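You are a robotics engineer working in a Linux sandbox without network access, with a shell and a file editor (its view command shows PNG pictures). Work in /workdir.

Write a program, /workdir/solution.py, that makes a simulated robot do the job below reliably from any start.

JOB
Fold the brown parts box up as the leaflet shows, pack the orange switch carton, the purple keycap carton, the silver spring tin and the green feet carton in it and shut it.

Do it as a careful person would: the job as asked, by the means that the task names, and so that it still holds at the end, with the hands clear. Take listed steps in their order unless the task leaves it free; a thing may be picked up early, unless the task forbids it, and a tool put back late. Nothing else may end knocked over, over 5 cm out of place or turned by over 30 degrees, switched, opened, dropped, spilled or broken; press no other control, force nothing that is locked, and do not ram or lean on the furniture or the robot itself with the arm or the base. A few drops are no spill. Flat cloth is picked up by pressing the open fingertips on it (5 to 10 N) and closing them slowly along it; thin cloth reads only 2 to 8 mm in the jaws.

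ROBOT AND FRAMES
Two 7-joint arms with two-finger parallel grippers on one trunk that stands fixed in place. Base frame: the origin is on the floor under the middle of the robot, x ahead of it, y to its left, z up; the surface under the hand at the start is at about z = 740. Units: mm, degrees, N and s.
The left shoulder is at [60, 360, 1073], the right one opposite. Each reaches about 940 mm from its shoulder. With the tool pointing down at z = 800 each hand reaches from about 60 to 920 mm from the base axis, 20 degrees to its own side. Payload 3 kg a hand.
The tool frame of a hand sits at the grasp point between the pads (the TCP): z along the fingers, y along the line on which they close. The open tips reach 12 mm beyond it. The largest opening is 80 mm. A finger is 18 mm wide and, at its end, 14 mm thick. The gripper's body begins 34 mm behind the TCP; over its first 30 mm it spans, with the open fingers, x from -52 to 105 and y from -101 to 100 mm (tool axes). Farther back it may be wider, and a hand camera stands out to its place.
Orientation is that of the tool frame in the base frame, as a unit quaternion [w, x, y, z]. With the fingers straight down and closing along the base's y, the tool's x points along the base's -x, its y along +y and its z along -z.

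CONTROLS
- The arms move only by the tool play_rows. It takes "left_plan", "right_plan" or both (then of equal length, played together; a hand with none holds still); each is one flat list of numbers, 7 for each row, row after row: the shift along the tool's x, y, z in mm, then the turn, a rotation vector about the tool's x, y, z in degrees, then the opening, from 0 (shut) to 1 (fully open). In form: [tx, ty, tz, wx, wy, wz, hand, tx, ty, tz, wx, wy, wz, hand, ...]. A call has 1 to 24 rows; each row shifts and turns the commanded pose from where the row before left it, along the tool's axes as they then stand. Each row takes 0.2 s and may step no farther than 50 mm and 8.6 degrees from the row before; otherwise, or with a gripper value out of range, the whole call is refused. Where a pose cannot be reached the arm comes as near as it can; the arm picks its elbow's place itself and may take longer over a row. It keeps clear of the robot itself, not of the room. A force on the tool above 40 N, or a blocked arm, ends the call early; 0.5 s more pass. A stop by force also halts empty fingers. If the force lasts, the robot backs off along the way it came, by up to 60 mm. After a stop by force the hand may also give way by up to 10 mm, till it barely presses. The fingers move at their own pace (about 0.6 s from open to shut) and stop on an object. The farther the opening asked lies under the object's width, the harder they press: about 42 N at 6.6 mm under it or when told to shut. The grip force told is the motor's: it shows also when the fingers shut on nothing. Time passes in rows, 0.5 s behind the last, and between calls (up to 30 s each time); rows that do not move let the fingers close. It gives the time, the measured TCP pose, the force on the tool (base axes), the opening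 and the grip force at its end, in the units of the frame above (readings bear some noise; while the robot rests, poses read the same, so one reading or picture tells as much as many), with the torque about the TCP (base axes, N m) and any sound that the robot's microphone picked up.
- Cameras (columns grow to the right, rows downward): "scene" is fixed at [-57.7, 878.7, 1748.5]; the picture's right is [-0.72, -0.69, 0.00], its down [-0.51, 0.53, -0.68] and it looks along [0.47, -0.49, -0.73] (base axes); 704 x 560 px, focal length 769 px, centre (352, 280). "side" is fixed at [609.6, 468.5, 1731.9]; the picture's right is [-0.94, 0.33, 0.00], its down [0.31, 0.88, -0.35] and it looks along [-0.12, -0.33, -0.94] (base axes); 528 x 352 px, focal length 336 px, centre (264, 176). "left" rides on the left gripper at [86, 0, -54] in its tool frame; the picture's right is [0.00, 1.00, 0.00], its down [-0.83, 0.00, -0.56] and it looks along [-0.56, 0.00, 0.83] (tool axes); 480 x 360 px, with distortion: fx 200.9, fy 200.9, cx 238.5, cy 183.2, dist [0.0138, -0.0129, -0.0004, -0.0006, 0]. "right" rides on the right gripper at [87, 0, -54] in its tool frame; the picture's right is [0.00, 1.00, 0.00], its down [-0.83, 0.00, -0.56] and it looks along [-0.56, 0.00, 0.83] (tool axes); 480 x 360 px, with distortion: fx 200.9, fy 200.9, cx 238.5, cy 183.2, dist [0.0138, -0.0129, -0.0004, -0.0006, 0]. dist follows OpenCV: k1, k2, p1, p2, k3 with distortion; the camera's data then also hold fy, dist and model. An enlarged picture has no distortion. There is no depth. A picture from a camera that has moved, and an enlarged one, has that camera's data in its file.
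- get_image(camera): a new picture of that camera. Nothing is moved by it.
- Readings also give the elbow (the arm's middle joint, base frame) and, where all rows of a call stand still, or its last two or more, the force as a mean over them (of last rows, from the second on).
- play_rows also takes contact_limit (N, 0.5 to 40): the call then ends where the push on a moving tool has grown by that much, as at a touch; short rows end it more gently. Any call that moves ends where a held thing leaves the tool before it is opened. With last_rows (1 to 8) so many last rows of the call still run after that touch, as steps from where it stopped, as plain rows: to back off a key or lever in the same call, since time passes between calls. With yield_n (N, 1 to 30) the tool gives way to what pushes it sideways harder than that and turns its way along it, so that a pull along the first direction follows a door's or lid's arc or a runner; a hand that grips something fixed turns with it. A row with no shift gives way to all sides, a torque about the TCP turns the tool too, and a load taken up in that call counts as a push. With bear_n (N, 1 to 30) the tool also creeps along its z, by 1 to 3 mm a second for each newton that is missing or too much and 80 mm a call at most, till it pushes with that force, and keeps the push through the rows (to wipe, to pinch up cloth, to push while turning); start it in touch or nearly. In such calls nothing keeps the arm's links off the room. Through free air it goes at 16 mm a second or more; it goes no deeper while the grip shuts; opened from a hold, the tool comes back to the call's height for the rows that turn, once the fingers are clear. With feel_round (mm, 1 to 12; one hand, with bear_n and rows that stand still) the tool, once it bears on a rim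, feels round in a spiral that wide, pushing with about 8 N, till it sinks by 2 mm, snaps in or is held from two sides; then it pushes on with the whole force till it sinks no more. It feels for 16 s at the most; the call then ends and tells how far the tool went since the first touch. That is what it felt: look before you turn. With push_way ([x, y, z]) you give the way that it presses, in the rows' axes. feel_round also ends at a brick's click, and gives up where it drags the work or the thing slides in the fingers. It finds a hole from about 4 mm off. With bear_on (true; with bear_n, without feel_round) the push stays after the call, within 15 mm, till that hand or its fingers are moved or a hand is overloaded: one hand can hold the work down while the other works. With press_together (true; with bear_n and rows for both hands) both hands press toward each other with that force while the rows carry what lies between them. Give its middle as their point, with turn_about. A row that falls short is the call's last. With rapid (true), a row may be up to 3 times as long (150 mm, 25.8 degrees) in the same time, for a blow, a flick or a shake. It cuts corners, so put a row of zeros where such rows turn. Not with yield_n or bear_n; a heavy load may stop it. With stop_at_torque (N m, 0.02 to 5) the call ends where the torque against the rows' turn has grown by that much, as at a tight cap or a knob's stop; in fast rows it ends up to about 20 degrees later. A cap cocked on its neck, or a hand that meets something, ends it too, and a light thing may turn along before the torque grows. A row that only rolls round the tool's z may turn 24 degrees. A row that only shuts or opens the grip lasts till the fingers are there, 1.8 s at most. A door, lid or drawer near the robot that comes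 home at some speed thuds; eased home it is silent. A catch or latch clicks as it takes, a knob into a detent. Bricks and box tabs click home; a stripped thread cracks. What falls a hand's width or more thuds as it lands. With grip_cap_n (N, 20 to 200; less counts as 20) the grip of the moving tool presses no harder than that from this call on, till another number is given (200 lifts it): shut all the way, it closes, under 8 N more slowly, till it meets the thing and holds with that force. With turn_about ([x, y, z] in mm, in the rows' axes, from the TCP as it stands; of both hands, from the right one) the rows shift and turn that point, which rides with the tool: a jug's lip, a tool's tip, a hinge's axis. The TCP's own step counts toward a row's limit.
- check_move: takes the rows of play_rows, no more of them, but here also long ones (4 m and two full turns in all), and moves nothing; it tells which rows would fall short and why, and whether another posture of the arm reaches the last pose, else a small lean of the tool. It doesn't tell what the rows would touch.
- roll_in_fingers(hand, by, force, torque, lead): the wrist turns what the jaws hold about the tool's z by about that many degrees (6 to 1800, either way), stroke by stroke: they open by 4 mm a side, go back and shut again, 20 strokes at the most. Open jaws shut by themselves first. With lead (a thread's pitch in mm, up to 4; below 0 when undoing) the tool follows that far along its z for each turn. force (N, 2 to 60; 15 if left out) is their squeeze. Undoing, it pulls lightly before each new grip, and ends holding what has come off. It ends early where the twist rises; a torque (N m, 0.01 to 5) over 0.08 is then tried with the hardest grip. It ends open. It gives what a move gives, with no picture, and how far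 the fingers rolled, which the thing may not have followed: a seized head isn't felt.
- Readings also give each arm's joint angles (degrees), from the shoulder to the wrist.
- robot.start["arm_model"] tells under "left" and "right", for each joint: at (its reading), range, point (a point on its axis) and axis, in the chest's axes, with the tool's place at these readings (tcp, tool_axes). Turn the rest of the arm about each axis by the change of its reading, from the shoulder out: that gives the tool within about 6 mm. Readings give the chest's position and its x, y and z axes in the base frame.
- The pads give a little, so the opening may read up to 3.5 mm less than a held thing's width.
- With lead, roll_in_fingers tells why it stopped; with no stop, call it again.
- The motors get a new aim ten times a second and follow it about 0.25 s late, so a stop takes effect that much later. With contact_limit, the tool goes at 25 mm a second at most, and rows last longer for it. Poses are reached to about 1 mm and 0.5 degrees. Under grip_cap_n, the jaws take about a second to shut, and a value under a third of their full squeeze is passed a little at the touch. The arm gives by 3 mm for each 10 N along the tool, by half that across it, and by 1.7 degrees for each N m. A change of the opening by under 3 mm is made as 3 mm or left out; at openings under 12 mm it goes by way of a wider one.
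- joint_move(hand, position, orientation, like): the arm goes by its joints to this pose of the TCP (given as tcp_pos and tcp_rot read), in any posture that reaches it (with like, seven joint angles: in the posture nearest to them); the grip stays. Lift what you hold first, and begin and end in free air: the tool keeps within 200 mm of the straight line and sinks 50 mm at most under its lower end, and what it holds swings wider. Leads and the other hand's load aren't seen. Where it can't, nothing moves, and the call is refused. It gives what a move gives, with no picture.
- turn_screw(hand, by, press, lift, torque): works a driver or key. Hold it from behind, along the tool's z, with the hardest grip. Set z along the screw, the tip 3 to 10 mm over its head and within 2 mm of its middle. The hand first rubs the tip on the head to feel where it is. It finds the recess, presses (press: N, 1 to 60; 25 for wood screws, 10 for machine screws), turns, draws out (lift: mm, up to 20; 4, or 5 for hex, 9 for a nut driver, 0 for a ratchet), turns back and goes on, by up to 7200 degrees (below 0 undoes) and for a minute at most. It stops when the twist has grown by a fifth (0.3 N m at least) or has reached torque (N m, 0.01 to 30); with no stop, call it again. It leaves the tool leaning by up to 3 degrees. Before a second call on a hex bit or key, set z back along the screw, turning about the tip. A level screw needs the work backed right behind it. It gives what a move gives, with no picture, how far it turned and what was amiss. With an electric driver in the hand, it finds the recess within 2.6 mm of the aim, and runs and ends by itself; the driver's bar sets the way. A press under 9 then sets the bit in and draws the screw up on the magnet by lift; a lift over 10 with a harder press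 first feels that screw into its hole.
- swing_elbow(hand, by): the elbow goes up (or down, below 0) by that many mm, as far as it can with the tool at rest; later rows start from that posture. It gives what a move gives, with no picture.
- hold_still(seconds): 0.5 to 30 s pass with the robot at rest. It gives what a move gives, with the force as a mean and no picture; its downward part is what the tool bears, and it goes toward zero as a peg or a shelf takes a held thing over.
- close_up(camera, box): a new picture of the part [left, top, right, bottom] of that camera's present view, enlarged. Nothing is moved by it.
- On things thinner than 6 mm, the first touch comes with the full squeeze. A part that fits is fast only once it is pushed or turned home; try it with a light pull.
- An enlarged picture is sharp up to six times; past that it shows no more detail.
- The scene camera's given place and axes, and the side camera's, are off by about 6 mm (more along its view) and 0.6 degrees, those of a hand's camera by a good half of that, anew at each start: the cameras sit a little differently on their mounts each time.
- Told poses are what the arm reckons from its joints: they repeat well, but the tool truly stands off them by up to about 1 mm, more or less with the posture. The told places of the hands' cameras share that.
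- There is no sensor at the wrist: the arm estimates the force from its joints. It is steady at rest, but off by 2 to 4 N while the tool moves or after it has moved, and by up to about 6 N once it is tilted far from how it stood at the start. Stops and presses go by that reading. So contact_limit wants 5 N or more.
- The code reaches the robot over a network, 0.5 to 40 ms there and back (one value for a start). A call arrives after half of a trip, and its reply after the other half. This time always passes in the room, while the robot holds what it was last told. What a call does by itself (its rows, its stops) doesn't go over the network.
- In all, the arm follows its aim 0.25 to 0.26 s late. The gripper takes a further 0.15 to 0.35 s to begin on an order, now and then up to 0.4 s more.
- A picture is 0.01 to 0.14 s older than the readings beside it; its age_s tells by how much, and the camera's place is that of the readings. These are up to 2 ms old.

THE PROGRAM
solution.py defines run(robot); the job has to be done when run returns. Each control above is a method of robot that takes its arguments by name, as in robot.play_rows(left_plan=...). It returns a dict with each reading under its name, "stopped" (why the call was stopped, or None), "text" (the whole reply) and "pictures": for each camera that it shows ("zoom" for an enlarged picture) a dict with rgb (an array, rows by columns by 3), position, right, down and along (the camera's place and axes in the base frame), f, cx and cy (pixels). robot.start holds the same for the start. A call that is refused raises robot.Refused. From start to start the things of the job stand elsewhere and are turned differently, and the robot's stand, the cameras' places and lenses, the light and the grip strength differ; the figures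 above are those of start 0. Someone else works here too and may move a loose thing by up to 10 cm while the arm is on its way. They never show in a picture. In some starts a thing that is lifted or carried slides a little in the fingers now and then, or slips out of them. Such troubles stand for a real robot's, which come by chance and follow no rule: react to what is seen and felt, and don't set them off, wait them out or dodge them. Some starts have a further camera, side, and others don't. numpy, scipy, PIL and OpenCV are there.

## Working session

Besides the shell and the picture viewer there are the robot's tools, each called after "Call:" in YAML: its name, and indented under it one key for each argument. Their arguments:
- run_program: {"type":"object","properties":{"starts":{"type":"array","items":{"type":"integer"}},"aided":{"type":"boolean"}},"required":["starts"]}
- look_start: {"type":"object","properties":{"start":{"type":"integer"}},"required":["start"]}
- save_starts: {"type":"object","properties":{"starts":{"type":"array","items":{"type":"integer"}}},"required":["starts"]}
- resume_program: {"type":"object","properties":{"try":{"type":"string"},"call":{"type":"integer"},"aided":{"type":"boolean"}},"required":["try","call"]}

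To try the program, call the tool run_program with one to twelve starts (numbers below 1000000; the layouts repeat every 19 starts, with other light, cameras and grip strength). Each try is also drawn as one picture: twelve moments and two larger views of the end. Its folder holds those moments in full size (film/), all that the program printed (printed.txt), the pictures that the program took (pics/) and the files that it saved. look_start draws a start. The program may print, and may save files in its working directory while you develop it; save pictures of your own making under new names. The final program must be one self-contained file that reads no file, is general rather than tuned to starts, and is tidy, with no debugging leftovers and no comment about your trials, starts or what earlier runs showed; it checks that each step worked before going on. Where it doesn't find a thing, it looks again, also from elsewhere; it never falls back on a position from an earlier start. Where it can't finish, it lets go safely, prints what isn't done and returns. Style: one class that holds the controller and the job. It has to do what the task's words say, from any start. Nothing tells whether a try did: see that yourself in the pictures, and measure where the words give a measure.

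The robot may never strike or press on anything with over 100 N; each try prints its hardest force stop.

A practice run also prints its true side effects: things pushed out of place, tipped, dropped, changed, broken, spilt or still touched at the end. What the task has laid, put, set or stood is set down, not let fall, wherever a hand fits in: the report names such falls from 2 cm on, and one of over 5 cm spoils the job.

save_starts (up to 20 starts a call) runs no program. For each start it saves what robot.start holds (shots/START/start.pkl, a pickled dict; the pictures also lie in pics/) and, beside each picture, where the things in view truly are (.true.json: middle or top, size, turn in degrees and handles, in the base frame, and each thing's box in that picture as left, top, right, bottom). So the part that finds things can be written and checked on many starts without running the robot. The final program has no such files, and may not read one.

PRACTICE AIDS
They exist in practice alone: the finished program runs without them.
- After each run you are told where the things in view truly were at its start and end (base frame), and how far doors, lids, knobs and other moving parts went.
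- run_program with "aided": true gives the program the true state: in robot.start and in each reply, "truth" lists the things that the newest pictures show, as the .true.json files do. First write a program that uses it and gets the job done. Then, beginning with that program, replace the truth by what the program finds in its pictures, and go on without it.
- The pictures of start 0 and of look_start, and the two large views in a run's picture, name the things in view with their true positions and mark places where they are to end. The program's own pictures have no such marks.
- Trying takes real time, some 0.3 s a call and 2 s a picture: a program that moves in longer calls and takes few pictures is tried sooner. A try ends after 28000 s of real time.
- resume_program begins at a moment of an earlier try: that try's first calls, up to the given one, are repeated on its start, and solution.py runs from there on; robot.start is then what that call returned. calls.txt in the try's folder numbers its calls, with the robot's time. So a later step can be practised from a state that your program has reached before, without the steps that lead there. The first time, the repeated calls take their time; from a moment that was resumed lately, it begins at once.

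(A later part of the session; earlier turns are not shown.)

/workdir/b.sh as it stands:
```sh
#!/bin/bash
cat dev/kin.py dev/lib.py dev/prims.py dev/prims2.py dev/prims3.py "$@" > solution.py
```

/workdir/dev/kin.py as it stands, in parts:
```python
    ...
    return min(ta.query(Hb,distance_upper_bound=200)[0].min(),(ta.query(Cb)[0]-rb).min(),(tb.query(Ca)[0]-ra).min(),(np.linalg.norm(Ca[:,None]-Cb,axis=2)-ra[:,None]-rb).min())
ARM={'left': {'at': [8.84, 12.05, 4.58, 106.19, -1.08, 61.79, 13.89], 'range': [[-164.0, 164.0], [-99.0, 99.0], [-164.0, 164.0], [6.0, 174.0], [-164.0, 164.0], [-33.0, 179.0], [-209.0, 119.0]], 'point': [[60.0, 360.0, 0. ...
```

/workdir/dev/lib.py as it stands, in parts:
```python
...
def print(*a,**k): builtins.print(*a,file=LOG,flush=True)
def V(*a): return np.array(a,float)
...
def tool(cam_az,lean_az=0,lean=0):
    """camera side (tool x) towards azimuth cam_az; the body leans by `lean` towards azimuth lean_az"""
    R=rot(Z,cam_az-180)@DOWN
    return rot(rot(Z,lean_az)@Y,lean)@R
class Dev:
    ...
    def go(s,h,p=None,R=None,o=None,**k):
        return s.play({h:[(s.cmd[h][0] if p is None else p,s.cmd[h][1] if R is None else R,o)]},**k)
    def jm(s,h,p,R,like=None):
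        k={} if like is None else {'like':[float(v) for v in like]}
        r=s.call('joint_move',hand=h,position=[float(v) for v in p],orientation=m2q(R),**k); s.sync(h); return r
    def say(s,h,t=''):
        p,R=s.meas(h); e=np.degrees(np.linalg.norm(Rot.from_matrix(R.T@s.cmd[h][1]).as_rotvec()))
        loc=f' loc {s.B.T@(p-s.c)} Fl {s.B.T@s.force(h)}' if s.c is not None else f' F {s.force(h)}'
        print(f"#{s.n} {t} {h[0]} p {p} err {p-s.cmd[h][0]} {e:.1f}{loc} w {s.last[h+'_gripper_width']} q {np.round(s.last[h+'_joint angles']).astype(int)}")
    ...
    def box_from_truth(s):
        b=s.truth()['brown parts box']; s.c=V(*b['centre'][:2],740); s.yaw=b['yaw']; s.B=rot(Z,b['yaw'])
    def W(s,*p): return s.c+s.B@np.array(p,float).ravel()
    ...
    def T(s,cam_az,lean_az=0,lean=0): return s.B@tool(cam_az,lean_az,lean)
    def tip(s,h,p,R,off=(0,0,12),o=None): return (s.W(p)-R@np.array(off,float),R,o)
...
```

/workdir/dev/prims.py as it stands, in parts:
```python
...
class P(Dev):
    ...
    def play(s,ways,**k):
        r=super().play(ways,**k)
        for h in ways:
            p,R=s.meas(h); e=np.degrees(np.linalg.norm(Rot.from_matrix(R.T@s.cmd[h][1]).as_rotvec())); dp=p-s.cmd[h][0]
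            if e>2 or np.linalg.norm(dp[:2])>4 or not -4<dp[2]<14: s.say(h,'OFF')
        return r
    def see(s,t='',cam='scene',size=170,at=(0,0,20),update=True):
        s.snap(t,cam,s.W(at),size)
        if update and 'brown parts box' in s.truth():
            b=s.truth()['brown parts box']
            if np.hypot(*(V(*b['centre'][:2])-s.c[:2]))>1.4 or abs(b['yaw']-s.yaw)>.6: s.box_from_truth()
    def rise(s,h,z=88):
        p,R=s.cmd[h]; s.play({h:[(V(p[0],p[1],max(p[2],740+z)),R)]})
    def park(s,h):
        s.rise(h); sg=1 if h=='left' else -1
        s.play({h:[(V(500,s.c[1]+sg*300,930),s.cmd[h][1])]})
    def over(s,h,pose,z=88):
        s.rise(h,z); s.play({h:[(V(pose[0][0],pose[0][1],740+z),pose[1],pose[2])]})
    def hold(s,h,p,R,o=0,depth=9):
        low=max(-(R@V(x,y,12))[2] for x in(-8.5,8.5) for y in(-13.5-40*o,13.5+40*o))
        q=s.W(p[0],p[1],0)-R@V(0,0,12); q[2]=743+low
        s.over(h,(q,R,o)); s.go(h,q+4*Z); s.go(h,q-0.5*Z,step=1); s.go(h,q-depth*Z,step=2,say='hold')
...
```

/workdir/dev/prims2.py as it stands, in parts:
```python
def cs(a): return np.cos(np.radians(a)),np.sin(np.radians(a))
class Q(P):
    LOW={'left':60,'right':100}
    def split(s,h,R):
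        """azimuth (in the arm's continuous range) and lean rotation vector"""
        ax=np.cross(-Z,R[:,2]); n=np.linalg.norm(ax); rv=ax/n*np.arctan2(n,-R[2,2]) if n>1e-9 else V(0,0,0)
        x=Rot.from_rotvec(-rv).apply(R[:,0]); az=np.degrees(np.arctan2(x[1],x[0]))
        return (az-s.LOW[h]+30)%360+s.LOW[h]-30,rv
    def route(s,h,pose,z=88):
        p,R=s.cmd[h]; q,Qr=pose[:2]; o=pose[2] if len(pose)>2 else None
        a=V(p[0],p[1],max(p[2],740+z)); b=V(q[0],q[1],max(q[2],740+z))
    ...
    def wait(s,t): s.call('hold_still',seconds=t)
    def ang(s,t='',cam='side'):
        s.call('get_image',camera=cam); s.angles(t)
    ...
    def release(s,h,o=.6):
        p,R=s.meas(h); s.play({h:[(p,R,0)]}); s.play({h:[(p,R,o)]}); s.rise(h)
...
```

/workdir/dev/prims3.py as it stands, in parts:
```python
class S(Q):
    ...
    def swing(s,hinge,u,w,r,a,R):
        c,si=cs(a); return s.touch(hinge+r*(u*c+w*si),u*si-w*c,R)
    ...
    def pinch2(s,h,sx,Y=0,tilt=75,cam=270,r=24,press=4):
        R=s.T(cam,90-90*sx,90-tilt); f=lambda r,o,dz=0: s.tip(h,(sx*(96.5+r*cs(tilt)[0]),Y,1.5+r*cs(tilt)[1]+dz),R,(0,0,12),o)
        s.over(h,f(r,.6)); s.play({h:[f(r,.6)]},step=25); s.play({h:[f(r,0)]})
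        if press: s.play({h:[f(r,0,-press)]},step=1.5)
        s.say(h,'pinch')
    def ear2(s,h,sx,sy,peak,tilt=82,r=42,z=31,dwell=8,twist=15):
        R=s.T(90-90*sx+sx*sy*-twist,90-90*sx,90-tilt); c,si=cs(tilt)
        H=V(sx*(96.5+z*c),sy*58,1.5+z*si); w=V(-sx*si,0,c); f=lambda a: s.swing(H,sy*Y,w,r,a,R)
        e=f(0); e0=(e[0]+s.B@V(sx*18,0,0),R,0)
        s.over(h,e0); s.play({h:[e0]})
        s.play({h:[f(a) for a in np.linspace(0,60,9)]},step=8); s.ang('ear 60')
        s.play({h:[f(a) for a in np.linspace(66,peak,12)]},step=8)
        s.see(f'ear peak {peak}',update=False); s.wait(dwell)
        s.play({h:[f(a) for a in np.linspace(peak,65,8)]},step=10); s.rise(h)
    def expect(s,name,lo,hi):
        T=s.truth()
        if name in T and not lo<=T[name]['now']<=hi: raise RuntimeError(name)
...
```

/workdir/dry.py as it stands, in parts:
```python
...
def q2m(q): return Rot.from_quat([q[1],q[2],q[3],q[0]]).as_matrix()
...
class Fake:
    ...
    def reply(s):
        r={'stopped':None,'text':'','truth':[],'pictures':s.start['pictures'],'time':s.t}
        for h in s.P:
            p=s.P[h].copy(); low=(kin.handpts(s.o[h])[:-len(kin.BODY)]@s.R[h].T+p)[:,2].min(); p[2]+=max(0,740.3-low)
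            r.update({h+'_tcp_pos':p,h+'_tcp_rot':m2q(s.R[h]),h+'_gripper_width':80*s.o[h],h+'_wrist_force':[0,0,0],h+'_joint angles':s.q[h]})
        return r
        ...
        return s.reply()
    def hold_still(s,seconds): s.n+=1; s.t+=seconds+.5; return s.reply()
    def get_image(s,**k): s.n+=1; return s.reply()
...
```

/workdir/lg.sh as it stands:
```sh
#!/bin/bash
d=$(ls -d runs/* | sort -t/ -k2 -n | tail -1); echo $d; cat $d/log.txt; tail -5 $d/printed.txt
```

Call:
resume_program:
  try: "022_start4"
  call: 31
  aided: true

```text
start 4: the program crashed; ended at 136 s after 33 calls; force stops 1, the hardest at 41 N; side effects: parts box right side is still touched; parts box left back ear is still touched; picture: runs/024_start4/film.png
truly, at the start (base frame, mm): brown parts box middle [554.0, 134.0, 741.0], turned -78.0 degrees; orange switch carton middle [437.0, -211.0, 754.0], turned 50.0 degrees; brown parts box inside top [556.0, 134.0, 743.0], turned -78.0 degrees; purple keycap carton middle [558.0, -193.0, 753.0], turned 43.0 degrees; silver spring tin middle [490.0, -266.0, 753.0], turned 47.0 degrees; green feet carton middle [505.0, -137.0, 753.0], turned 53.0 degrees; teal t-shirt middle [529.0, -536.0, 786.0], its own corners (two of the hem, then the upper outer ends) [[627.0, -579.0, 742.0], [595.0, -560.0, 741.0], [626.0, -496.0, 770.0], [625.0, -510.0, 744.0]], the middle of its top edge [470.0, -515.0, 819.0], 12% lying open; brown parts box left back ear middle [614.0, 270.0, 741.0], turned to 0.0 degrees (shut 90.0, open 0.0); brown parts box left lid wing middle [699.0, 276.0, 741.0], turned to 0.0 degrees (shut 90.0, open 0.0); brown parts box back wall middle [639.0, 151.0, 741.0], turned to -0.0 degrees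 (shut 90.0, open 0.0); brown parts box lid middle [718.0, 167.0, 741.0], turned to -0.0 degrees (shut 90.0, open 0.0); blue order tray middle [496.0, -204.0, 746.0], turned 47.0 degrees; brown parts box left side middle [530.0, 253.0, 741.0], turned to 0.0 degrees (shut 90.0, open 0.0); brown parts box lid flap middle [793.0, 183.0, 741.0], turned to 0.0 degrees (shut 90.0, open 0.0); brown parts box right lid wing middle [743.0, 60.0, 741.0], turned to 0.0 degrees (shut 90.0, open 0.0); brown parts box right back ear middle [663.0, 33.0, 741.0], turned to 0.0 degrees (shut 90.0, open 0.0)
truly, at the end (base frame, mm): brown parts box middle [479.0, 185.0, 755.0], turned -85.0 degrees; orange switch carton middle [437.0, -211.0, 754.0], turned 50.0 degrees; brown parts box inside top [481.0, 185.0, 757.0], turned -85.0 degrees; purple keycap carton middle [558.0, -193.0, 753.0], turned 43.0 degrees; silver spring tin middle [490.0, -266.0, 753.0], turned 47.0 degrees; green feet carton middle [505.0, -137.0, 753.0], turned 53.0 degrees; brown parts box right side middle [487.0, 85.0, 769.0], turned to 85.3 degrees (shut 90.0, open 0.0); brown parts box left back ear middle [556.0, 266.0, 783.0], turned to 16.6 degrees (shut 90.0, open 0.0); brown parts box left lid wing middle [638.0, 309.0, 764.0], turned to 0.1 degrees (shut 90.0, open 0.0); brown parts box right back ear middle [573.0, 91.0, 772.0], turned to -1.1 degrees (shut 90.0, open 0.0); brown parts box right front ear middle [400.0, 77.0, 765.0], turned to -1.4 degrees (shut 90.0, open 0.0); brown parts box back wall middle [565.0, 193.0, 755.0], turned to -9.6 degrees (shut 90.0, open 0.0); brown parts box left side middle [471.0, 265.0, 785.0], turned to 123.7 degrees (shut 90.0, open 0.0); brown parts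 box lid middle [645.0, 200.0, 752.0], turned to 7.1 degrees (shut 90.0, open 0.0); brown parts box front wall middle [393.0, 177.0, 752.0], turned to 1.9 degrees (shut 90.0, open 0.0); brown parts box wall top middle [366.0, 175.0, 752.0], turned to 0.1 degrees (shut 90.0, open 0.0)
truly, parts that move: brown parts box left back ear turns from 90 (shut) to 0 (open) degrees: 0 at the start, -0.9 to 16.6 on the way, 16.6 at the end; brown parts box left lid wing turns from 90 (shut) to 0 (open) degrees: 0 at the start, 0 to 0.1 on the way, 0.1 at the end; brown parts box back wall turns from 90 (shut) to 0 (open) degrees: -0 at the start, -9.6 to 0.1 on the way, -9.6 at the end; brown parts box lid turns from 90 (shut) to 0 (open) degrees: -0 at the start, -0 to 7.1 on the way, 7.1 at the end; brown parts box left side turns from 90 (shut) to 0 (open) degrees: 0 at the start, 0 to 123.7 on the way, 123.7 at the end; brown parts box lid flap turns from 90 (shut) to 0 (open) degrees: 0 at the start, 0 to 0 on the way, 0 at the end; brown parts box right lid wing turns from 90 (shut) to 0 (open) degrees: 0 at the start, 0 to 0.5 on the way, 0.5 at the end; brown parts box right back ear turns from 90 (shut) to 0 (open) degrees: 0 at the start, -3.4 to 0.2 on the way, -1.1 at the end
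Traceback (most recent call last):
  File "solution.py", line 323, in run
    d.ear2('left',-1,1,145); d.see('lbe'); d.expect('left back ear',40,120); d.ear2('left',-1,-1,145); d.see('lfe')
    ~~~~~~^^^^^^^^^^^^^^^^^
  File "solution.py", line 301, in ear2
    s.play({h:[f(a) for a in np.linspace(66,peak,12)]},step=8)
    ~~~~~~^^^^^^^^^^^^^^^^^^^^^^^^^^^^^^^^^^^^^^^^^^^^^^^^^^^^
  File "solution.py", line 160, in play
    r=super().play(ways,**k)
  File "solution.py", line 104, in play
    if r['stopped']: raise RuntimeError('stopped')
                     ^^^^^^^^^^^^^^^^^^^^^^^^^^^^^
RuntimeError: stopped
```

```bash
cd /workdir; ./lg.sh | cut -c1-150; ls runs/024_start4/pics | grep zoom.png | tr '\n' ' '
```

```text
runs/024_start4
#4 hold l p [491.4 271.8 756.7] err [ 0.4 -0.3  9.9] 0.3 loc [-74.8   0.4  16.7] Fl [ 1.6 -7.2 26.9] w 48.0 q [ -14   26   23  145   30   10 -112]
#8 preload zc=1.1 e=3.0 F0 -0.8 F 5.2
#9 top1 r=42.7 -0.3
#11 stroke1 ANG [492.0, 199.0, 741.0] -90.0 0 bw=0 fw=0 iw=-0 lbe=-1 lfe=-1 ls=81 rbe=0 rfe=0 rs=5 wt=-0
#13 top2 4.1
#18 peak 140 ANG [493.0, 199.0, 741.0] -90.0 0 bw=0 fw=0 iw=-0 lbe=-1 lfe=-1 ls=81 rbe=-2 rfe=-2 rs=136 wt=-0
#23 right side ANG [493.0, 199.0, 741.0] -90.0 0 bw=0 fw=0 iw=-0 lbe=-1 lfe=-1 ls=81 rbe=-1 rfe=-1 rs=80 wt=-0
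#28 pinch r p [493.2  94.  777.5] err [0.2 0.8 5.2] 0.2 loc [105.    0.2  37.5] Fl [ 0.6 -4.3  8.4] w 2.7 q [ 27  40  18 116   2  16  38]
#31 OFF l p [591.2 279.  791.7] err [5.1 5.5 4.1] 0.4 loc [-80.   98.2  51.7] Fl [-12.2   7.    0. ] w 0.0 q [-11  28  17 130   0  22 -70]
#32 ear 60 ANG [493.0, 196.0, 751.0] -89.0 5 bw=-9 fw=2 lbe=16 llw=0 ls=124 lid=7 rbe=-1 rfe=-1 rs=80 wt=-0
   STOP stopped in row 8 (right hand): the force on the tool passed its limit at 41 N (the readings are from after the
    r=super().play(ways,**k)
  File "solution.py", line 104, in play
    if r['stopped']: raise RuntimeError('stopped')
                     ^^^^^^^^^^^^^^^^^^^^^^^^^^^^^
RuntimeError: stopped
043_zoom.png 074_zoom.png 
```

```bash
cd /workdir
python3 - <<'E'
s=open('dev/prims3.py').read()
i=s.index("    def ear2"); j=s.index("    def expect")
s=s[:i]+"""    def ear2(s,h,sx,sy,peak,r=44,dwell=8,twist=15):
        def f(a,back=False):
            lean=np.interp(a,[20,70],[12,3]); z=np.interp(a,[20,50,90],[8,13,26]); c,si=cs(86)
            if back: lean,z=3,26
            R=s.T(90-90*sx-sx*sy*twist*np.clip(a/90,0,1),90-90*sx,lean)
            return s.swing(V(sx*(96.5+z*c),sy*58,1.5+z*si),sy*Y,V(-sx*si,0,c),r,a,R)
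        e=f(0); e0=(e[0]+s.B@V(sx*14,0,0),e[1],0)
        s.over(h,e0); s.play({h:[e0]})
        s.play({h:[f(a) for a in np.linspace(0,30,5)]},step=8); s.ang('ear 30')
        s.play({h:[f(a) for a in np.linspace(37,65,5)]},step=8); s.ang('ear 65')
        s.play({h:[f(a) for a in np.linspace(72,peak,12)]},step=8)
        s.see(f'ear peak {peak}',update=False); s.wait(dwell)
        s.play({h:[f(a,True) for a in np.linspace(peak,65,8)]},step=10); s.rise(h)
"""+s[j:]
open('dev/prims3.py','w').write(s)
E
cat > dev/e16.py <<'E'
def run(robot):
    d=S(robot); d.box_from_truth(); L=49.5
    d.park('left'); d.pinch2('right',1)
    d.ear2('left',-1,1,145); d.see('lbe'); d.expect('left back ear',40,120); d.ear2('left',-1,-1,145); d.see('lfe')
    d.release('right'); d.park('right'); d.pinch2('left',-1)
    d.ear2('right',1,1,145); d.see('rbe'); d.ear2('right',1,-1,145); d.see('rfe')
    d.release('left'); d.park('left'); d.see('end')
E
./b.sh dev/e16.py; python3 dry.py 491 197 -90 | cut -c1-100 | grep -B0 -A1 dry; grep close_up runs/024_start4/calls.txt
```

```text
20 45.6 s close_up
31 66.7 s close_up
54 117.5 s close_up
```

Call:
resume_program:
  try: "024_start4"
  call: 54
  aided: true

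```text
start 4: the program crashed; ended at 133 s after 8 calls; force stops 1, the hardest at 40 N; side effects: parts box right side is still touched; picture: runs/025_start4/film.png
truly, at the start (base frame, mm): brown parts box middle [554.0, 134.0, 741.0], turned -78.0 degrees; orange switch carton middle [437.0, -211.0, 754.0], turned 50.0 degrees; brown parts box inside top [556.0, 134.0, 743.0], turned -78.0 degrees; purple keycap carton middle [558.0, -193.0, 753.0], turned 43.0 degrees; silver spring tin middle [490.0, -266.0, 753.0], turned 47.0 degrees; green feet carton middle [505.0, -137.0, 753.0], turned 53.0 degrees; teal t-shirt middle [529.0, -536.0, 786.0], its own corners (two of the hem, then the upper outer ends) [[627.0, -579.0, 742.0], [595.0, -560.0, 741.0], [626.0, -496.0, 770.0], [625.0, -510.0, 744.0]], the middle of its top edge [470.0, -515.0, 819.0], 12% lying open; brown parts box left back ear middle [614.0, 270.0, 741.0], turned to 0.0 degrees (shut 90.0, open 0.0); brown parts box left lid wing middle [699.0, 276.0, 741.0], turned to 0.0 degrees (shut 90.0, open 0.0); brown parts box back wall middle [639.0, 151.0, 741.0], turned to -0.0 degrees (shut 90.0, open 0.0); brown parts box lid middle [718.0, 167.0, 741.0], turned to -0.0 degrees (shut 90.0, open 0.0); blue order tray middle [496.0, -204.0, 746.0], turned 47.0 degrees; brown parts box left side middle [530.0, 253.0, 741.0], turned to 0.0 degrees (shut 90.0, open 0.0); brown parts box lid flap middle [793.0, 183.0, 741.0], turned to 0.0 degrees (shut 90.0, open 0.0); brown parts box right lid wing middle [743.0, 60.0, 741.0], turned to 0.0 degrees (shut 90.0, open 0.0); brown parts box right back ear middle [663.0, 33.0, 741.0], turned to 0.0 degrees (shut 90.0, open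 0.0)
truly, at the end (base frame, mm): brown parts box middle [493.0, 200.0, 742.0], turned -90.0 degrees; brown parts box inside top [495.0, 200.0, 743.0], turned -90.0 degrees; purple keycap carton middle [558.0, -193.0, 753.0], turned 43.0 degrees; green feet carton middle [505.0, -137.0, 753.0], turned 53.0 degrees; brown parts box right side middle [493.0, 97.0, 765.0], turned to 74.6 degrees (shut 90.0, open 0.0); brown parts box left back ear middle [579.0, 301.0, 766.0], turned to -0.9 degrees (shut 90.0, open 0.0); brown parts box left lid wing middle [663.0, 310.0, 742.0], turned to 0.1 degrees (shut 90.0, open 0.0); brown parts box right back ear middle [579.0, 97.0, 765.0], turned to -1.1 degrees (shut 90.0, open 0.0); brown parts box right front ear middle [406.0, 96.0, 765.0], turned to -1.1 degrees (shut 90.0, open 0.0); brown parts box left side middle [493.0, 300.0, 766.0], turned to 80.7 degrees (shut 90.0, open 0.0); brown parts box back wall middle [579.0, 200.0, 741.0], turned to 0.0 degrees (shut 90.0, open 0.0); brown parts box lid middle [660.0, 200.0, 742.0], turned to 0.0 degrees (shut 90.0, open 0.0); brown parts box front wall middle [407.0, 200.0, 742.0], turned to 0.0 degrees (shut 90.0, open 0.0); brown parts box wall top middle [379.0, 200.0, 742.0], turned to -0.0 degrees (shut 90.0, open 0.0); brown parts box right lid wing middle [663.0, 90.0, 742.0], turned to 0.5 degrees (shut 90.0, open 0.0); brown parts box inner wall middle [352.0, 200.0, 742.0], turned to -0.0 degrees (shut 90.0, open 0.0)
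truly, parts that move: brown parts box left back ear turns from 90 (shut) to 0 (open) degrees: 0 at the start, -0.9 to 0 on the way, -0.9 at the end; brown parts box left lid wing turns from 90 (shut) to 0 (open) degrees: 0 at the start, 0 to 0.1 on the way, 0.1 at the end; brown parts box back wall turns from 90 (shut) to 0 (open) degrees: -0 at the start, -0.1 to 0.1 on the way, 0 at the end; brown parts box lid turns from 90 (shut) to 0 (open) degrees: -0 at the start, -0 to 0.1 on the way, 0 at the end; brown parts box left side turns from 90 (shut) to 0 (open) degrees: 0 at the start, 0 to 80.9 on the way, 80.7 at the end; brown parts box lid flap turns from 90 (shut) to 0 (open) degrees: 0 at the start, 0 to 0 on the way, 0 at the end; brown parts box right lid wing turns from 90 (shut) to 0 (open) degrees: 0 at the start, 0 to 0.5 on the way, 0.5 at the end; brown parts box right back ear turns from 90 (shut) to 0 (open) degrees: 0 at the start, -3.4 to 0.2 on the way, -1.1 at the end
Traceback (most recent call last):
  File "solution.py", line 325, in run
    d.ear2('left',-1,1,145); d.see('lbe'); d.expect('left back ear',40,120); d.ear2('left',-1,-1,145); d.see('lfe')
    ~~~~~~^^^^^^^^^^^^^^^^^
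  File "solution.py", line 303, in ear2
    s.play({h:[f(a) for a in np.linspace(0,30,5)]},step=8); s.ang('ear 30')
    ~~~~~~^^^^^^^^^^^^^^^^^^^^^^^^^^^^^^^^^^^^^^^^^^^^^^^^
  File "solution.py", line 160, in play
    r=super().play(ways,**k)
  File "solution.py", line 104, in play
    if r['stopped']: raise RuntimeError('stopped')
                     ^^^^^^^^^^^^^^^^^^^^^^^^^^^^^
RuntimeError: stopped
```

```bash
cd /workdir; ./lg.sh | cut -c1-150; ls runs/025_start4/pics | grep zoom.png | tr '\n' ' '
```

```text
runs/025_start4
#1 OFF l p [478.7 528.6 930.2] err [-1.3 -0.4 -9.8] 0.4 loc [-329.6  -14.3  190.2] Fl [ 3.6 -1.5 -1.2] w 48.4 q [-24  -3   2 146   0  38 -22]
#5 pinch r p [493.3  93.8 775.4] err [0.3 0.6 3.1] 0.4 loc [105.2   0.3  35.4] Fl [-0.4 -3.   6.7] w 2.7 q [ 27  40  18 116   2  16  38]
#6 OFF l p [593.8 321.4 818.1] err [-1.2 -1.  -9.9] 0.1 loc [-122.4  100.8   78.1] Fl [-0.4 -2.2 -2.6] w 0.0 q [-19  25  20 130   8  27 -97]
#7 OFF l p [592.7 320.4 753.9] err [-2.3 -2.  -6.2] 0.3 loc [-121.4   99.7   13.9] Fl [ 1.4 -7.6  8.6] w 0.0 q [-17  34  18 128   6  20 -97]
   STOP stopped in row 3 (left hand): the force on the tool passed its limit at 40 N (the readings are from after the 
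    r=super().play(ways,**k)
  File "solution.py", line 104, in play
    if r['stopped']: raise RuntimeError('stopped')
                     ^^^^^^^^^^^^^^^^^^^^^^^^^^^^^
RuntimeError: stopped
075_zoom.png 
```

```bash
cd /workdir; cat >> dev/prims3.py <<'E'
    def resync(s,h):
        s.go(h,s.cmd[h][0]+25*Z); s.rise(h); p,R=s.cmd[h]; s.jm(h,p,R,s.last[h+'_joint angles']); s.cmd[h]=(p,R)
E
sed -i "s/d.park('left'); d.pinch2('right',1)/d.resync('left'); d.resync('right'); d.park('left'); d.pinch2('right',1)/" dev/e16.py; ./b.sh dev/e16.py
```

```text
(no output)
```

Call:
resume_program:
  try: "024_start4"
  call: 54
  aided: true

```text
start 4: the program crashed; ended at 141 s after 18 calls; force stops 1, the hardest at 42 N; side effects: parts box right side is still touched; parts box left back ear is still touched; picture: runs/026_start4/film.png
truly, at the start (base frame, mm): brown parts box middle [554.0, 134.0, 741.0], turned -78.0 degrees; orange switch carton middle [437.0, -211.0, 754.0], turned 50.0 degrees; brown parts box inside top [556.0, 134.0, 743.0], turned -78.0 degrees; purple keycap carton middle [558.0, -193.0, 753.0], turned 43.0 degrees; silver spring tin middle [490.0, -266.0, 753.0], turned 47.0 degrees; green feet carton middle [505.0, -137.0, 753.0], turned 53.0 degrees; teal t-shirt middle [529.0, -536.0, 786.0], its own corners (two of the hem, then the upper outer ends) [[627.0, -579.0, 742.0], [595.0, -560.0, 741.0], [626.0, -496.0, 770.0], [625.0, -510.0, 744.0]], the middle of its top edge [470.0, -515.0, 819.0], 12% lying open; brown parts box left back ear middle [614.0, 270.0, 741.0], turned to 0.0 degrees (shut 90.0, open 0.0); brown parts box left lid wing middle [699.0, 276.0, 741.0], turned to 0.0 degrees (shut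 90.0, open 0.0); brown parts box back wall middle [639.0, 151.0, 741.0], turned to -0.0 degrees (shut 90.0, open 0.0); brown parts box lid middle [718.0, 167.0, 741.0], turned to -0.0 degrees (shut 90.0, open 0.0); blue order tray middle [496.0, -204.0, 746.0], turned 47.0 degrees; brown parts box left side middle [530.0, 253.0, 741.0], turned to 0.0 degrees (shut 90.0, open 0.0); brown parts box lid flap middle [793.0, 183.0, 741.0], turned to 0.0 degrees (shut 90.0, open 0.0); brown parts box right lid wing middle [743.0, 60.0, 741.0], turned to 0.0 degrees (shut 90.0, open 0.0); brown parts box right back ear middle [663.0, 33.0, 741.0], turned to 0.0 degrees (shut 90.0, open 0.0)
truly, at the end (base frame, mm): brown parts box middle [481.0, 182.0, 759.0], turned -87.0 degrees; orange switch carton middle [437.0, -211.0, 754.0], turned 50.0 degrees; brown parts box inside top [483.0, 182.0, 761.0], turned -87.0 degrees; purple keycap carton middle [558.0, -193.0, 753.0], turned 43.0 degrees; silver spring tin middle [490.0, -266.0, 753.0], turned 47.0 degrees; green feet carton middle [505.0, -137.0, 753.0], turned 53.0 degrees; brown parts box right side middle [486.0, 82.0, 768.0], turned to 88.8 degrees (shut 90.0, open 0.0); brown parts box left back ear middle [554.0, 255.0, 795.0], turned to 45.4 degrees (shut 90.0, open 0.0); brown parts box left lid wing middle [644.0, 300.0, 777.0], turned to 0.1 degrees (shut 90.0, open 0.0); brown parts box right back ear middle [572.0, 87.0, 770.0], turned to -1.1 degrees (shut 90.0, open 0.0); brown parts box back wall middle [567.0, 187.0, 759.0], turned to -5.6 degrees (shut 90.0, open 0.0); brown parts box right front ear middle [399.0, 77.0, 765.0], turned to -1.4 degrees (shut 90.0, open 0.0); brown parts box left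 side middle [475.0, 270.0, 799.0], turned to 97.6 degrees (shut 90.0, open 0.0); brown parts box lid middle [648.0, 192.0, 759.0], turned to 5.2 degrees (shut 90.0, open 0.0); brown parts box front wall middle [395.0, 177.0, 758.0], turned to 1.6 degrees (shut 90.0, open 0.0); brown parts box wall top middle [367.0, 175.0, 758.0], turned to -0.0 degrees (shut 90.0, open 0.0)
truly, parts that move: brown parts box left back ear turns from 90 (shut) to 0 (open) degrees: 0 at the start, -0.9 to 45.4 on the way, 45.4 at the end; brown parts box left lid wing turns from 90 (shut) to 0 (open) degrees: 0 at the start, 0 to 0.1 on the way, 0.1 at the end; brown parts box back wall turns from 90 (shut) to 0 (open) degrees: -0 at the start, -7.6 to 0.3 on the way, -5.6 at the end; brown parts box lid turns from 90 (shut) to 0 (open) degrees: -0 at the start, -0 to 5.5 on the way, 5.2 at the end; brown parts box left side turns from 90 (shut) to 0 (open) degrees: 0 at the start, 0 to 102.5 on the way, 97.6 at the end; brown parts box lid flap turns from 90 (shut) to 0 (open) degrees: 0 at the start, 0 to 0 on the way, 0 at the end; brown parts box right lid wing turns from 90 (shut) to 0 (open) degrees: 0 at the start, 0 to 0.5 on the way, 0.5 at the end; brown parts box right back ear turns from 90 (shut) to 0 (open) degrees: 0 at the start, -1.1 to 0 on the way, -1.1 at the end
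Traceback (most recent call last):
  File "solution.py", line 327, in run
    d.ear2('left',-1,1,145); d.see('lbe'); d.expect('left back ear',40,120); d.ear2('left',-1,-1,145); d.see('lfe')
    ~~~~~~^^^^^^^^^^^^^^^^^
  File "solution.py", line 305, in ear2
    s.play({h:[f(a) for a in np.linspace(72,peak,12)]},step=8)
    ~~~~~~^^^^^^^^^^^^^^^^^^^^^^^^^^^^^^^^^^^^^^^^^^^^^^^^^^^^
  File "solution.py", line 160, in play
    r=super().play(ways,**k)
  File "solution.py", line 104, in play
    if r['stopped']: raise RuntimeError('stopped')
                     ^^^^^^^^^^^^^^^^^^^^^^^^^^^^^
RuntimeError: stopped
```

```bash
cd /workdir; ./lg.sh | cut -c1-150; ls runs/026_start4/pics | grep zoom.png | tr '\n' ' '
```

```text
runs/026_start4
#1 OFF l p [490.9 271.8 771.6] err [ -2.4  -1.6 -10. ] 0.4 loc [-72.8  -2.1  31.6] Fl [ 1.8 -2.  -0.8] w 48.4 q [ -14   23   24  146   30   12 -111]
#2 OFF l p [491.8 272.3 818.5] err [-1.5 -1.1 -9.5] 0.3 loc [-73.3  -1.2  78.5] Fl [ 2.9 -2.  -1.7] w 48.4 q [ -15   14   25  148   30   19 -109]
#11 pinch r p [493.6  93.5 775.2] err [0.6 0.3 2.9] 0.2 loc [105.5   0.6  35.2] Fl [-1.2 -2.4  7.2] w 2.7 q [ 27  40  18 116   1  16  39]
#15 ear 30 ANG [495.0, 199.0, 744.0] -91.0 1 bw=0 fw=0 lbe=29 llw=0 ls=93 lid=0 rbe=-1 rfe=-1 rs=76 wt=-0
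#16 OFF l p [590.2 275.9 777.7] err [ 5.9 11.3  4.5] 0.3 loc [-76.9  97.2  37.7] Fl [-22.3   9.9   4.5] w 0.0 q [  0  30   8 129   0  21 -72]
#17 ear 65 ANG [494.0, 191.0, 752.0] -90.0 5 bw=-8 fw=2 lbe=36 llw=0 ls=102 lid=6 rbe=-1 rfe=-1 rs=83 wt=-0
   STOP stopped in row 7 (right hand): the force on the tool passed its limit at 42 N (the readings are from after the
    r=super().play(ways,**k)
  File "solution.py", line 104, in play
    if r['stopped']: raise RuntimeError('stopped')
                     ^^^^^^^^^^^^^^^^^^^^^^^^^^^^^
RuntimeError: stopped
076_zoom.png 
```

```bash
cd /workdir
python3 - <<'E'
s=open('dev/kin.py').read()
s=s.replace("[-33.0, 179.0], [-209.0, 119.0]], 'point': [[60.0, 360.0","[-33.0, 179.0], [-119.0, 209.0]], 'point': [[60.0, 360.0")
open('dev/kin.py','w').write(s)
E
cat >> dev/prims3.py <<'E'
    def ear3(s,h,sx,sy,peak=145,r=39,tilt=83,dwell=8,hgt=32):
        c,si=cs(tilt); t=V(sx*c,0,si); w=V(-sx*si,0,c); H=V(sx*96.5,sy*58,1.5)
        def f(a,o=0,up=0):
            e=sy*Y*cs(a)[0]+w*cs(a)[1]; x=-sx*e; R=s.B@np.c_[x,np.cross(-t,x),-t]
            return s.tip(h,H+e*r+t*(hgt+up),R,(0,0,12),o)
        s.over(h,f(0,.4,35)); s.play({h:[f(0,.4,35),f(0,.4)]},step=25); s.play({h:[f(0)]}); s.say(h,'ear pinch')
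        s.play({h:[f(a) for a in np.linspace(0,peak,21)[1:]]},turn=8); s.say(h,'peak')
        s.see(f'ear peak {peak}',update=False); s.wait(dwell)
        s.play({h:[f(a) for a in np.linspace(peak,85,9)[1:]]},turn=8); s.play({h:[f(85,.35)]}); s.play({h:[f(85,.35,40)]})
E
cat > dev/e16.py <<'E'
def run(robot):
    d=S(robot); d.box_from_truth(); L=49.5
    d.resync('left'); d.resync('right'); d.park('left'); d.hold('right',(70,-130),d.T(330,330,12),.6,depth=7)
    d.ear3('left',-1,1); d.see('lbe'); d.expect('left back ear',40,120); d.ear3('left',-1,-1); d.see('lfe')
    d.park('right'); d.hold('left',(-70,-130),d.T(210,210,12),.6,depth=7)
    d.ear3('right',1,1); d.see('rbe'); d.ear3('right',1,-1); d.see('rfe')
    d.park('left'); d.park('right'); d.see('end')
E
python3 - <<'E'
s=open('dry.py').read()
s=s.replace("    def hold_still","    def joint_move(s,hand,position,orientation,like=None): s.n+=1; s.P[hand]=np.array(position); s.R[hand]=q2m(orientation); return s.reply()\n    def hold_still")
open('dry.py','w').write(s)
E
./b.sh dev/e16.py; python3 dry.py 491 197 -90 | cut -c1-100 | grep -B0 -A1 dry; python3 -c "
import pickle;m=pickle.load(open('shots/4/start.pkl','rb'))['arm_model'];print(m['left']['range'],m['right']['range'])"
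```

```text
   dry #34 ['left'] gap 999 bodyz 45 ik 1
#41 ear peak 145 ANG None None None 
[[-164.0, 164.0], [-99.0, 99.0], [-164.0, 164.0], [6.0, 174.0], [-164.0, 164.0], [-33.0, 179.0], [-209.0, 119.0]] [[-164.0, 164.0], [-99.0, 99.0], [-164.0, 164.0], [6.0, 174.0], [-164.0, 164.0], [-33.0, 179.0], [-209.0, 119.0]]
```

```bash
cd /workdir; cat > dev/e17.py <<'E'
def run(robot):
    d=S(robot); d.box_from_truth(); L=49.5
    d.resync('left'); d.resync('right')
    for h,o,p in(('left','right',(-96,80,43)),('right','left',(96,80,43))):
        d.park(o); d.over(h,(d.W(p)+60*Z,tool(225 if h=='left' else 255),0)); d.say(h)
        for sg in(1,-1):
            r=robot.check_move(**{h+'_plan':[0,0,0,0,0,sg*10,0]*24}); print(h,'az',-sg*10,'per row:',r['text'][:420].replace('\n',' '))
E
./b.sh dev/e17.py
```

```text
(no output)
```

Call:
resume_program:
  try: "024_start4"
  call: 54
  aided: true

```text
start 4: the program ran to its end; ended at 135 s after 14 calls; force stops 0; side effects: none; picture: runs/027_start4/film.png
truly, at the start (base frame, mm): brown parts box middle [554.0, 134.0, 741.0], turned -78.0 degrees; orange switch carton middle [437.0, -211.0, 754.0], turned 50.0 degrees; brown parts box inside top [556.0, 134.0, 743.0], turned -78.0 degrees; purple keycap carton middle [558.0, -193.0, 753.0], turned 43.0 degrees; silver spring tin middle [490.0, -266.0, 753.0], turned 47.0 degrees; green feet carton middle [505.0, -137.0, 753.0], turned 53.0 degrees; teal t-shirt middle [529.0, -536.0, 786.0], its own corners (two of the hem, then the upper outer ends) [[627.0, -579.0, 742.0], [595.0, -560.0, 741.0], [626.0, -496.0, 770.0], [625.0, -510.0, 744.0]], the middle of its top edge [470.0, -515.0, 819.0], 12% lying open; brown parts box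 left back ear middle [614.0, 270.0, 741.0], turned to 0.0 degrees (shut 90.0, open 0.0); brown parts box left lid wing middle [699.0, 276.0, 741.0], turned to 0.0 degrees (shut 90.0, open 0.0); brown parts box back wall middle [639.0, 151.0, 741.0], turned to -0.0 degrees (shut 90.0, open 0.0); brown parts box lid middle [718.0, 167.0, 741.0], turned to -0.0 degrees (shut 90.0, open 0.0); blue order tray middle [496.0, -204.0, 746.0], turned 47.0 degrees; brown parts box left side middle [530.0, 253.0, 741.0], turned to 0.0 degrees (shut 90.0, open 0.0); brown parts box lid flap middle [793.0, 183.0, 741.0], turned to 0.0 degrees (shut 90.0, open 0.0); brown parts box right lid wing middle [743.0, 60.0, 741.0], turned to 0.0 degrees (shut 90.0, open 0.0); brown parts box right back ear middle [663.0, 33.0, 741.0], turned to 0.0 degrees (shut 90.0, open 0.0)
truly, at the end (base frame, mm): brown parts box middle [492.0, 199.0, 741.0], turned -90.0 degrees; orange switch carton middle [437.0, -211.0, 754.0], turned 50.0 degrees; brown parts box inside top [494.0, 199.0, 743.0], turned -90.0 degrees; purple keycap carton middle [558.0, -193.0, 753.0], turned 43.0 degrees; green feet carton middle [505.0, -137.0, 753.0], turned 53.0 degrees; brown parts box right back ear middle [578.0, 98.0, 766.0], turned to -1.1 degrees (shut 90.0, open 0.0); brown parts box right side middle [493.0, 98.0, 766.0], turned to 80.2 degrees (shut 90.0, open 0.0); brown parts box right lid wing middle [663.0, 89.0, 742.0], turned to 0.5 degrees (shut 90.0, open 0.0); brown parts box back wall middle [579.0, 199.0, 741.0], turned to -0.0 degrees (shut 90.0, open 0.0); brown parts box lid middle [660.0, 199.0, 742.0], turned to 0.0 degrees (shut 90.0, open 0.0); brown parts box right front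 ear middle [405.0, 97.0, 766.0], turned to -1.1 degrees (shut 90.0, open 0.0); brown parts box left back ear middle [578.0, 300.0, 766.0], turned to -0.9 degrees (shut 90.0, open 0.0); brown parts box lid flap middle [736.0, 199.0, 742.0], turned to 0.0 degrees (shut 90.0, open 0.0); brown parts box front wall middle [406.0, 198.0, 742.0], turned to 0.1 degrees (shut 90.0, open 0.0); brown parts box left side middle [492.0, 299.0, 766.0], turned to 80.8 degrees (shut 90.0, open 0.0); brown parts box wall top middle [378.0, 198.0, 742.0], turned to -0.0 degrees (shut 90.0, open 0.0)
truly, parts that move: brown parts box left back ear turns from 90 (shut) to 0 (open) degrees: 0 at the start, -0.9 to 0 on the way, -0.9 at the end; brown parts box left lid wing turns from 90 (shut) to 0 (open) degrees: 0 at the start, 0 to 0.1 on the way, 0.1 at the end; brown parts box back wall turns from 90 (shut) to 0 (open) degrees: -0 at the start, -0 to 0.1 on the way, -0 at the end; brown parts box lid turns from 90 (shut) to 0 (open) degrees: -0 at the start, -0 to -0 on the way, 0 at the end; brown parts box left side turns from 90 (shut) to 0 (open) degrees: 0 at the start, 0 to 80.8 on the way, 80.8 at the end; brown parts box lid flap turns from 90 (shut) to 0 (open) degrees: 0 at the start, 0 to 0 on the way, 0 at the end; brown parts box right lid wing turns from 90 (shut) to 0 (open) degrees: 0 at the start, 0 to 0.5 on the way, 0.5 at the end; brown parts box right back ear turns from 90 (shut) to 0 (open) degrees: 0 at the start, -1.1 to 0 on the way, -1.1 at the end
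```

```bash
cd /workdir; ./lg.sh | cut -c1-450
```

```text
runs/027_start4
#1 OFF l p [490.9 271.8 771.6] err [ -2.4  -1.6 -10. ] 0.4 loc [-72.8  -2.1  31.6] Fl [ 1.8 -2.  -0.8] w 48.4 q [ -14   23   24  146   30   12 -111]
#2 OFF l p [491.3 271.9 818.7] err [-2.  -1.5 -9.3] 0.3 loc [-72.9  -1.7  78.7] Fl [ 3.  -2.  -1.8] w 48.4 q [ -15   14   25  148   30   19 -109]
#8  l p [573.4 294.9 843.1] err [ 0.4 -0.1  0.1] 0.1 loc [-95.9  80.4 103.1] Fl [ 2.7 -2.3 -0.7] w 0.0 q [ 21  18 -13 134   8  29  47]
left az -10 per row: every row is in reach
left az 10 per row: left hand would fall short: row 12, 13, 14, 15, 16, 17, 18, 19, 20, 21, 22, 23, 24 (row 12: joint 7 at its end (1 is at the shoulder); short by 0.0 mm and 5.0 degrees; another posture of the arm reaches the last pose)
#10  r p [574.  103.1 842.6] err [ 1.   0.1 -0.4] 0.2 loc [ 95.9  81.  102.6] Fl [-1.3 -1.3  1.2] w 0.0 q [ 11  50  39  91 -37  53 -13]
right az -10 per row: right hand would fall short: row 19, 20, 21, 22, 23, 24 (row 19: joint 7 at its end (1 is at the shoulder); short by 0.0 mm and 3.0 degrees; another posture of the arm reaches the last pose)
right az 10 per row: right hand would fall short: row 22, 23, 24 (row 22: joint 7 at its end (1 is at the shoulder); short by 0.0 mm and 9.0 degrees; another posture of the arm reaches the last pose)
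```

```bash
cd /workdir
python3 - <<'E'
s=open('dev/kin.py').read()
s=s.replace("[-33.0, 179.0], [-119.0, 209.0]], 'point': [[60.0, 360.0","[-33.0, 179.0], [-209.0, 119.0]], 'point': [[60.0, 360.0")
open('dev/kin.py','w').write(s)
s=open('dev/prims2.py').read()
s=s.replace("LOW={'left':60,'right':100}","LOW={'left':-15,'right':137}")
open('dev/prims2.py','w').write(s)
s=open('dev/prims3.py').read()
s=s.replace("x=-sx*e;","x=-e;")
open('dev/prims3.py','w').write(s)
E
./b.sh dev/e16.py; python3 dry.py 491 197 -90 | cut -c1-100 | grep -B0 -A1 dry
```

```text
(no output)
```

Call:
resume_program:
  try: "024_start4"
  call: 54
  aided: true

```text
start 4: the program crashed; ended at 209 s after 48 calls; force stops 0; side effects: parts box front is still touched; parts box roll is still touched; parts box inner is still touched; picture: runs/028_start4/film.png
truly, at the start (base frame, mm): brown parts box middle [554.0, 134.0, 741.0], turned -78.0 degrees; orange switch carton middle [437.0, -211.0, 754.0], turned 50.0 degrees; brown parts box inside top [556.0, 134.0, 743.0], turned -78.0 degrees; purple keycap carton middle [558.0, -193.0, 753.0], turned 43.0 degrees; silver spring tin middle [490.0, -266.0, 753.0], turned 47.0 degrees; green feet carton middle [505.0, -137.0, 753.0], turned 53.0 degrees; teal t-shirt middle [529.0, -536.0, 786.0], its own corners (two of the hem, then the upper outer ends) [[627.0, -579.0, 742.0], [595.0, -560.0, 741.0], [626.0, -496.0, 770.0], [625.0, -510.0, 744.0]], the middle of its top edge [470.0, -515.0, 819.0], 12% lying open; brown parts box left back ear middle [614.0, 270.0, 741.0], turned to 0.0 degrees (shut 90.0, open 0.0); brown parts box left lid wing middle [699.0, 276.0, 741.0], turned to 0.0 degrees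 (shut 90.0, open 0.0); brown parts box back wall middle [639.0, 151.0, 741.0], turned to -0.0 degrees (shut 90.0, open 0.0); brown parts box lid middle [718.0, 167.0, 741.0], turned to -0.0 degrees (shut 90.0, open 0.0); blue order tray middle [496.0, -204.0, 746.0], turned 47.0 degrees; brown parts box left side middle [530.0, 253.0, 741.0], turned to 0.0 degrees (shut 90.0, open 0.0); brown parts box lid flap middle [793.0, 183.0, 741.0], turned to 0.0 degrees (shut 90.0, open 0.0); brown parts box right lid wing middle [743.0, 60.0, 741.0], turned to 0.0 degrees (shut 90.0, open 0.0); brown parts box right back ear middle [663.0, 33.0, 741.0], turned to 0.0 degrees (shut 90.0, open 0.0)
truly, at the end (base frame, mm): brown parts box middle [496.0, 200.0, 742.0], turned -91.0 degrees; orange switch carton middle [437.0, -211.0, 754.0], turned 50.0 degrees; brown parts box inside top [497.0, 200.0, 743.0], turned -91.0 degrees; purple keycap carton middle [558.0, -193.0, 753.0], turned 43.0 degrees; silver spring tin middle [490.0, -266.0, 753.0], turned 47.0 degrees; green feet carton middle [505.0, -137.0, 753.0], turned 53.0 degrees; brown parts box right front ear middle [407.0, 100.0, 766.0], turned to -1.3 degrees (shut 90.0, open 0.0); brown parts box left front ear middle [435.0, 272.0, 770.0], turned to 84.7 degrees (shut 90.0, open 0.0); brown parts box inner wall middle [354.0, 201.0, 741.0], turned to -0.4 degrees (shut 90.0, open 0.0); brown parts box wall top middle [382.0, 201.0, 741.0], turned to 0.4 degrees (shut 90.0, open 0.0); brown parts box front wall middle [409.0, 201.0, 741.0], turned to -0.0 degrees (shut 90.0, open 0.0); brown parts box right side middle [495.0, 99.0, 766.0], turned to 80.5 degrees (shut 90.0, open 0.0); brown parts box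 left side middle [497.0, 300.0, 766.0], turned to 81.3 degrees (shut 90.0, open 0.0); brown parts box right back ear middle [556.0, 126.0, 770.0], turned to 85.3 degrees (shut 90.0, open 0.0); brown parts box left back ear middle [557.0, 273.0, 770.0], turned to 85.1 degrees (shut 90.0, open 0.0); brown parts box back wall middle [582.0, 199.0, 742.0], turned to -0.2 degrees (shut 90.0, open 0.0)
truly, parts that move: brown parts box left back ear turns from 90 (shut) to 0 (open) degrees: 0 at the start, -0.9 to 144.2 on the way, 85.1 at the end; brown parts box left lid wing turns from 90 (shut) to 0 (open) degrees: 0 at the start, 0 to 0.1 on the way, 0.1 at the end; brown parts box back wall turns from 90 (shut) to 0 (open) degrees: -0 at the start, -0.5 to 0.1 on the way, -0.2 at the end; brown parts box lid turns from 90 (shut) to 0 (open) degrees: -0 at the start, -0.2 to 0.2 on the way, 0.1 at the end; brown parts box left side turns from 90 (shut) to 0 (open) degrees: 0 at the start, 0 to 85.1 on the way, 81.3 at the end; brown parts box lid flap turns from 90 (shut) to 0 (open) degrees: 0 at the start, 0 to 0 on the way, 0 at the end; brown parts box right lid wing turns from 90 (shut) to 0 (open) degrees: 0 at the start, 0 to 0.5 on the way, 0.5 at the end; brown parts box right back ear turns from 90 (shut) to 0 (open) degrees: 0 at the start, -1.1 to 144.7 on the way, 85.3 at the end
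Traceback (most recent call last):
  File "solution.py", line 338, in run
    d.ear3('right',1,1); d.see('rbe'); d.ear3('right',1,-1); d.see('rfe')
                                       ~~~~~~^^^^^^^^^^^^^^
  File "solution.py", line 329, in ear3
    s.over(h,f(0,.4,35)); s.play({h:[f(0,.4,35),f(0,.4)]},step=25); s.play({h:[f(0)]}); s.say(h,'ear pinch')
    ~~~~~~^^^^^^^^^^^^^^
  File "solution.py", line 230, in over
    def over(s,h,pose,z=88): s.play({h:s.route(h,pose,z)},step=46,turn=8.2)
                             ~~~~~~^^^^^^^^^^^^^^^^^^^^^^^^^^^^^^^^^^^^^^^^
  File "solution.py", line 160, in play
    r=super().play(ways,**k)
  File "solution.py", line 100, in play
    if 'out of reach' in key: print('   SHORT',key[:5],r[key]); raise RuntimeError('short')
                                                                ^^^^^^^^^^^^^^^^^^^^^^^^^^^
RuntimeError: short
```

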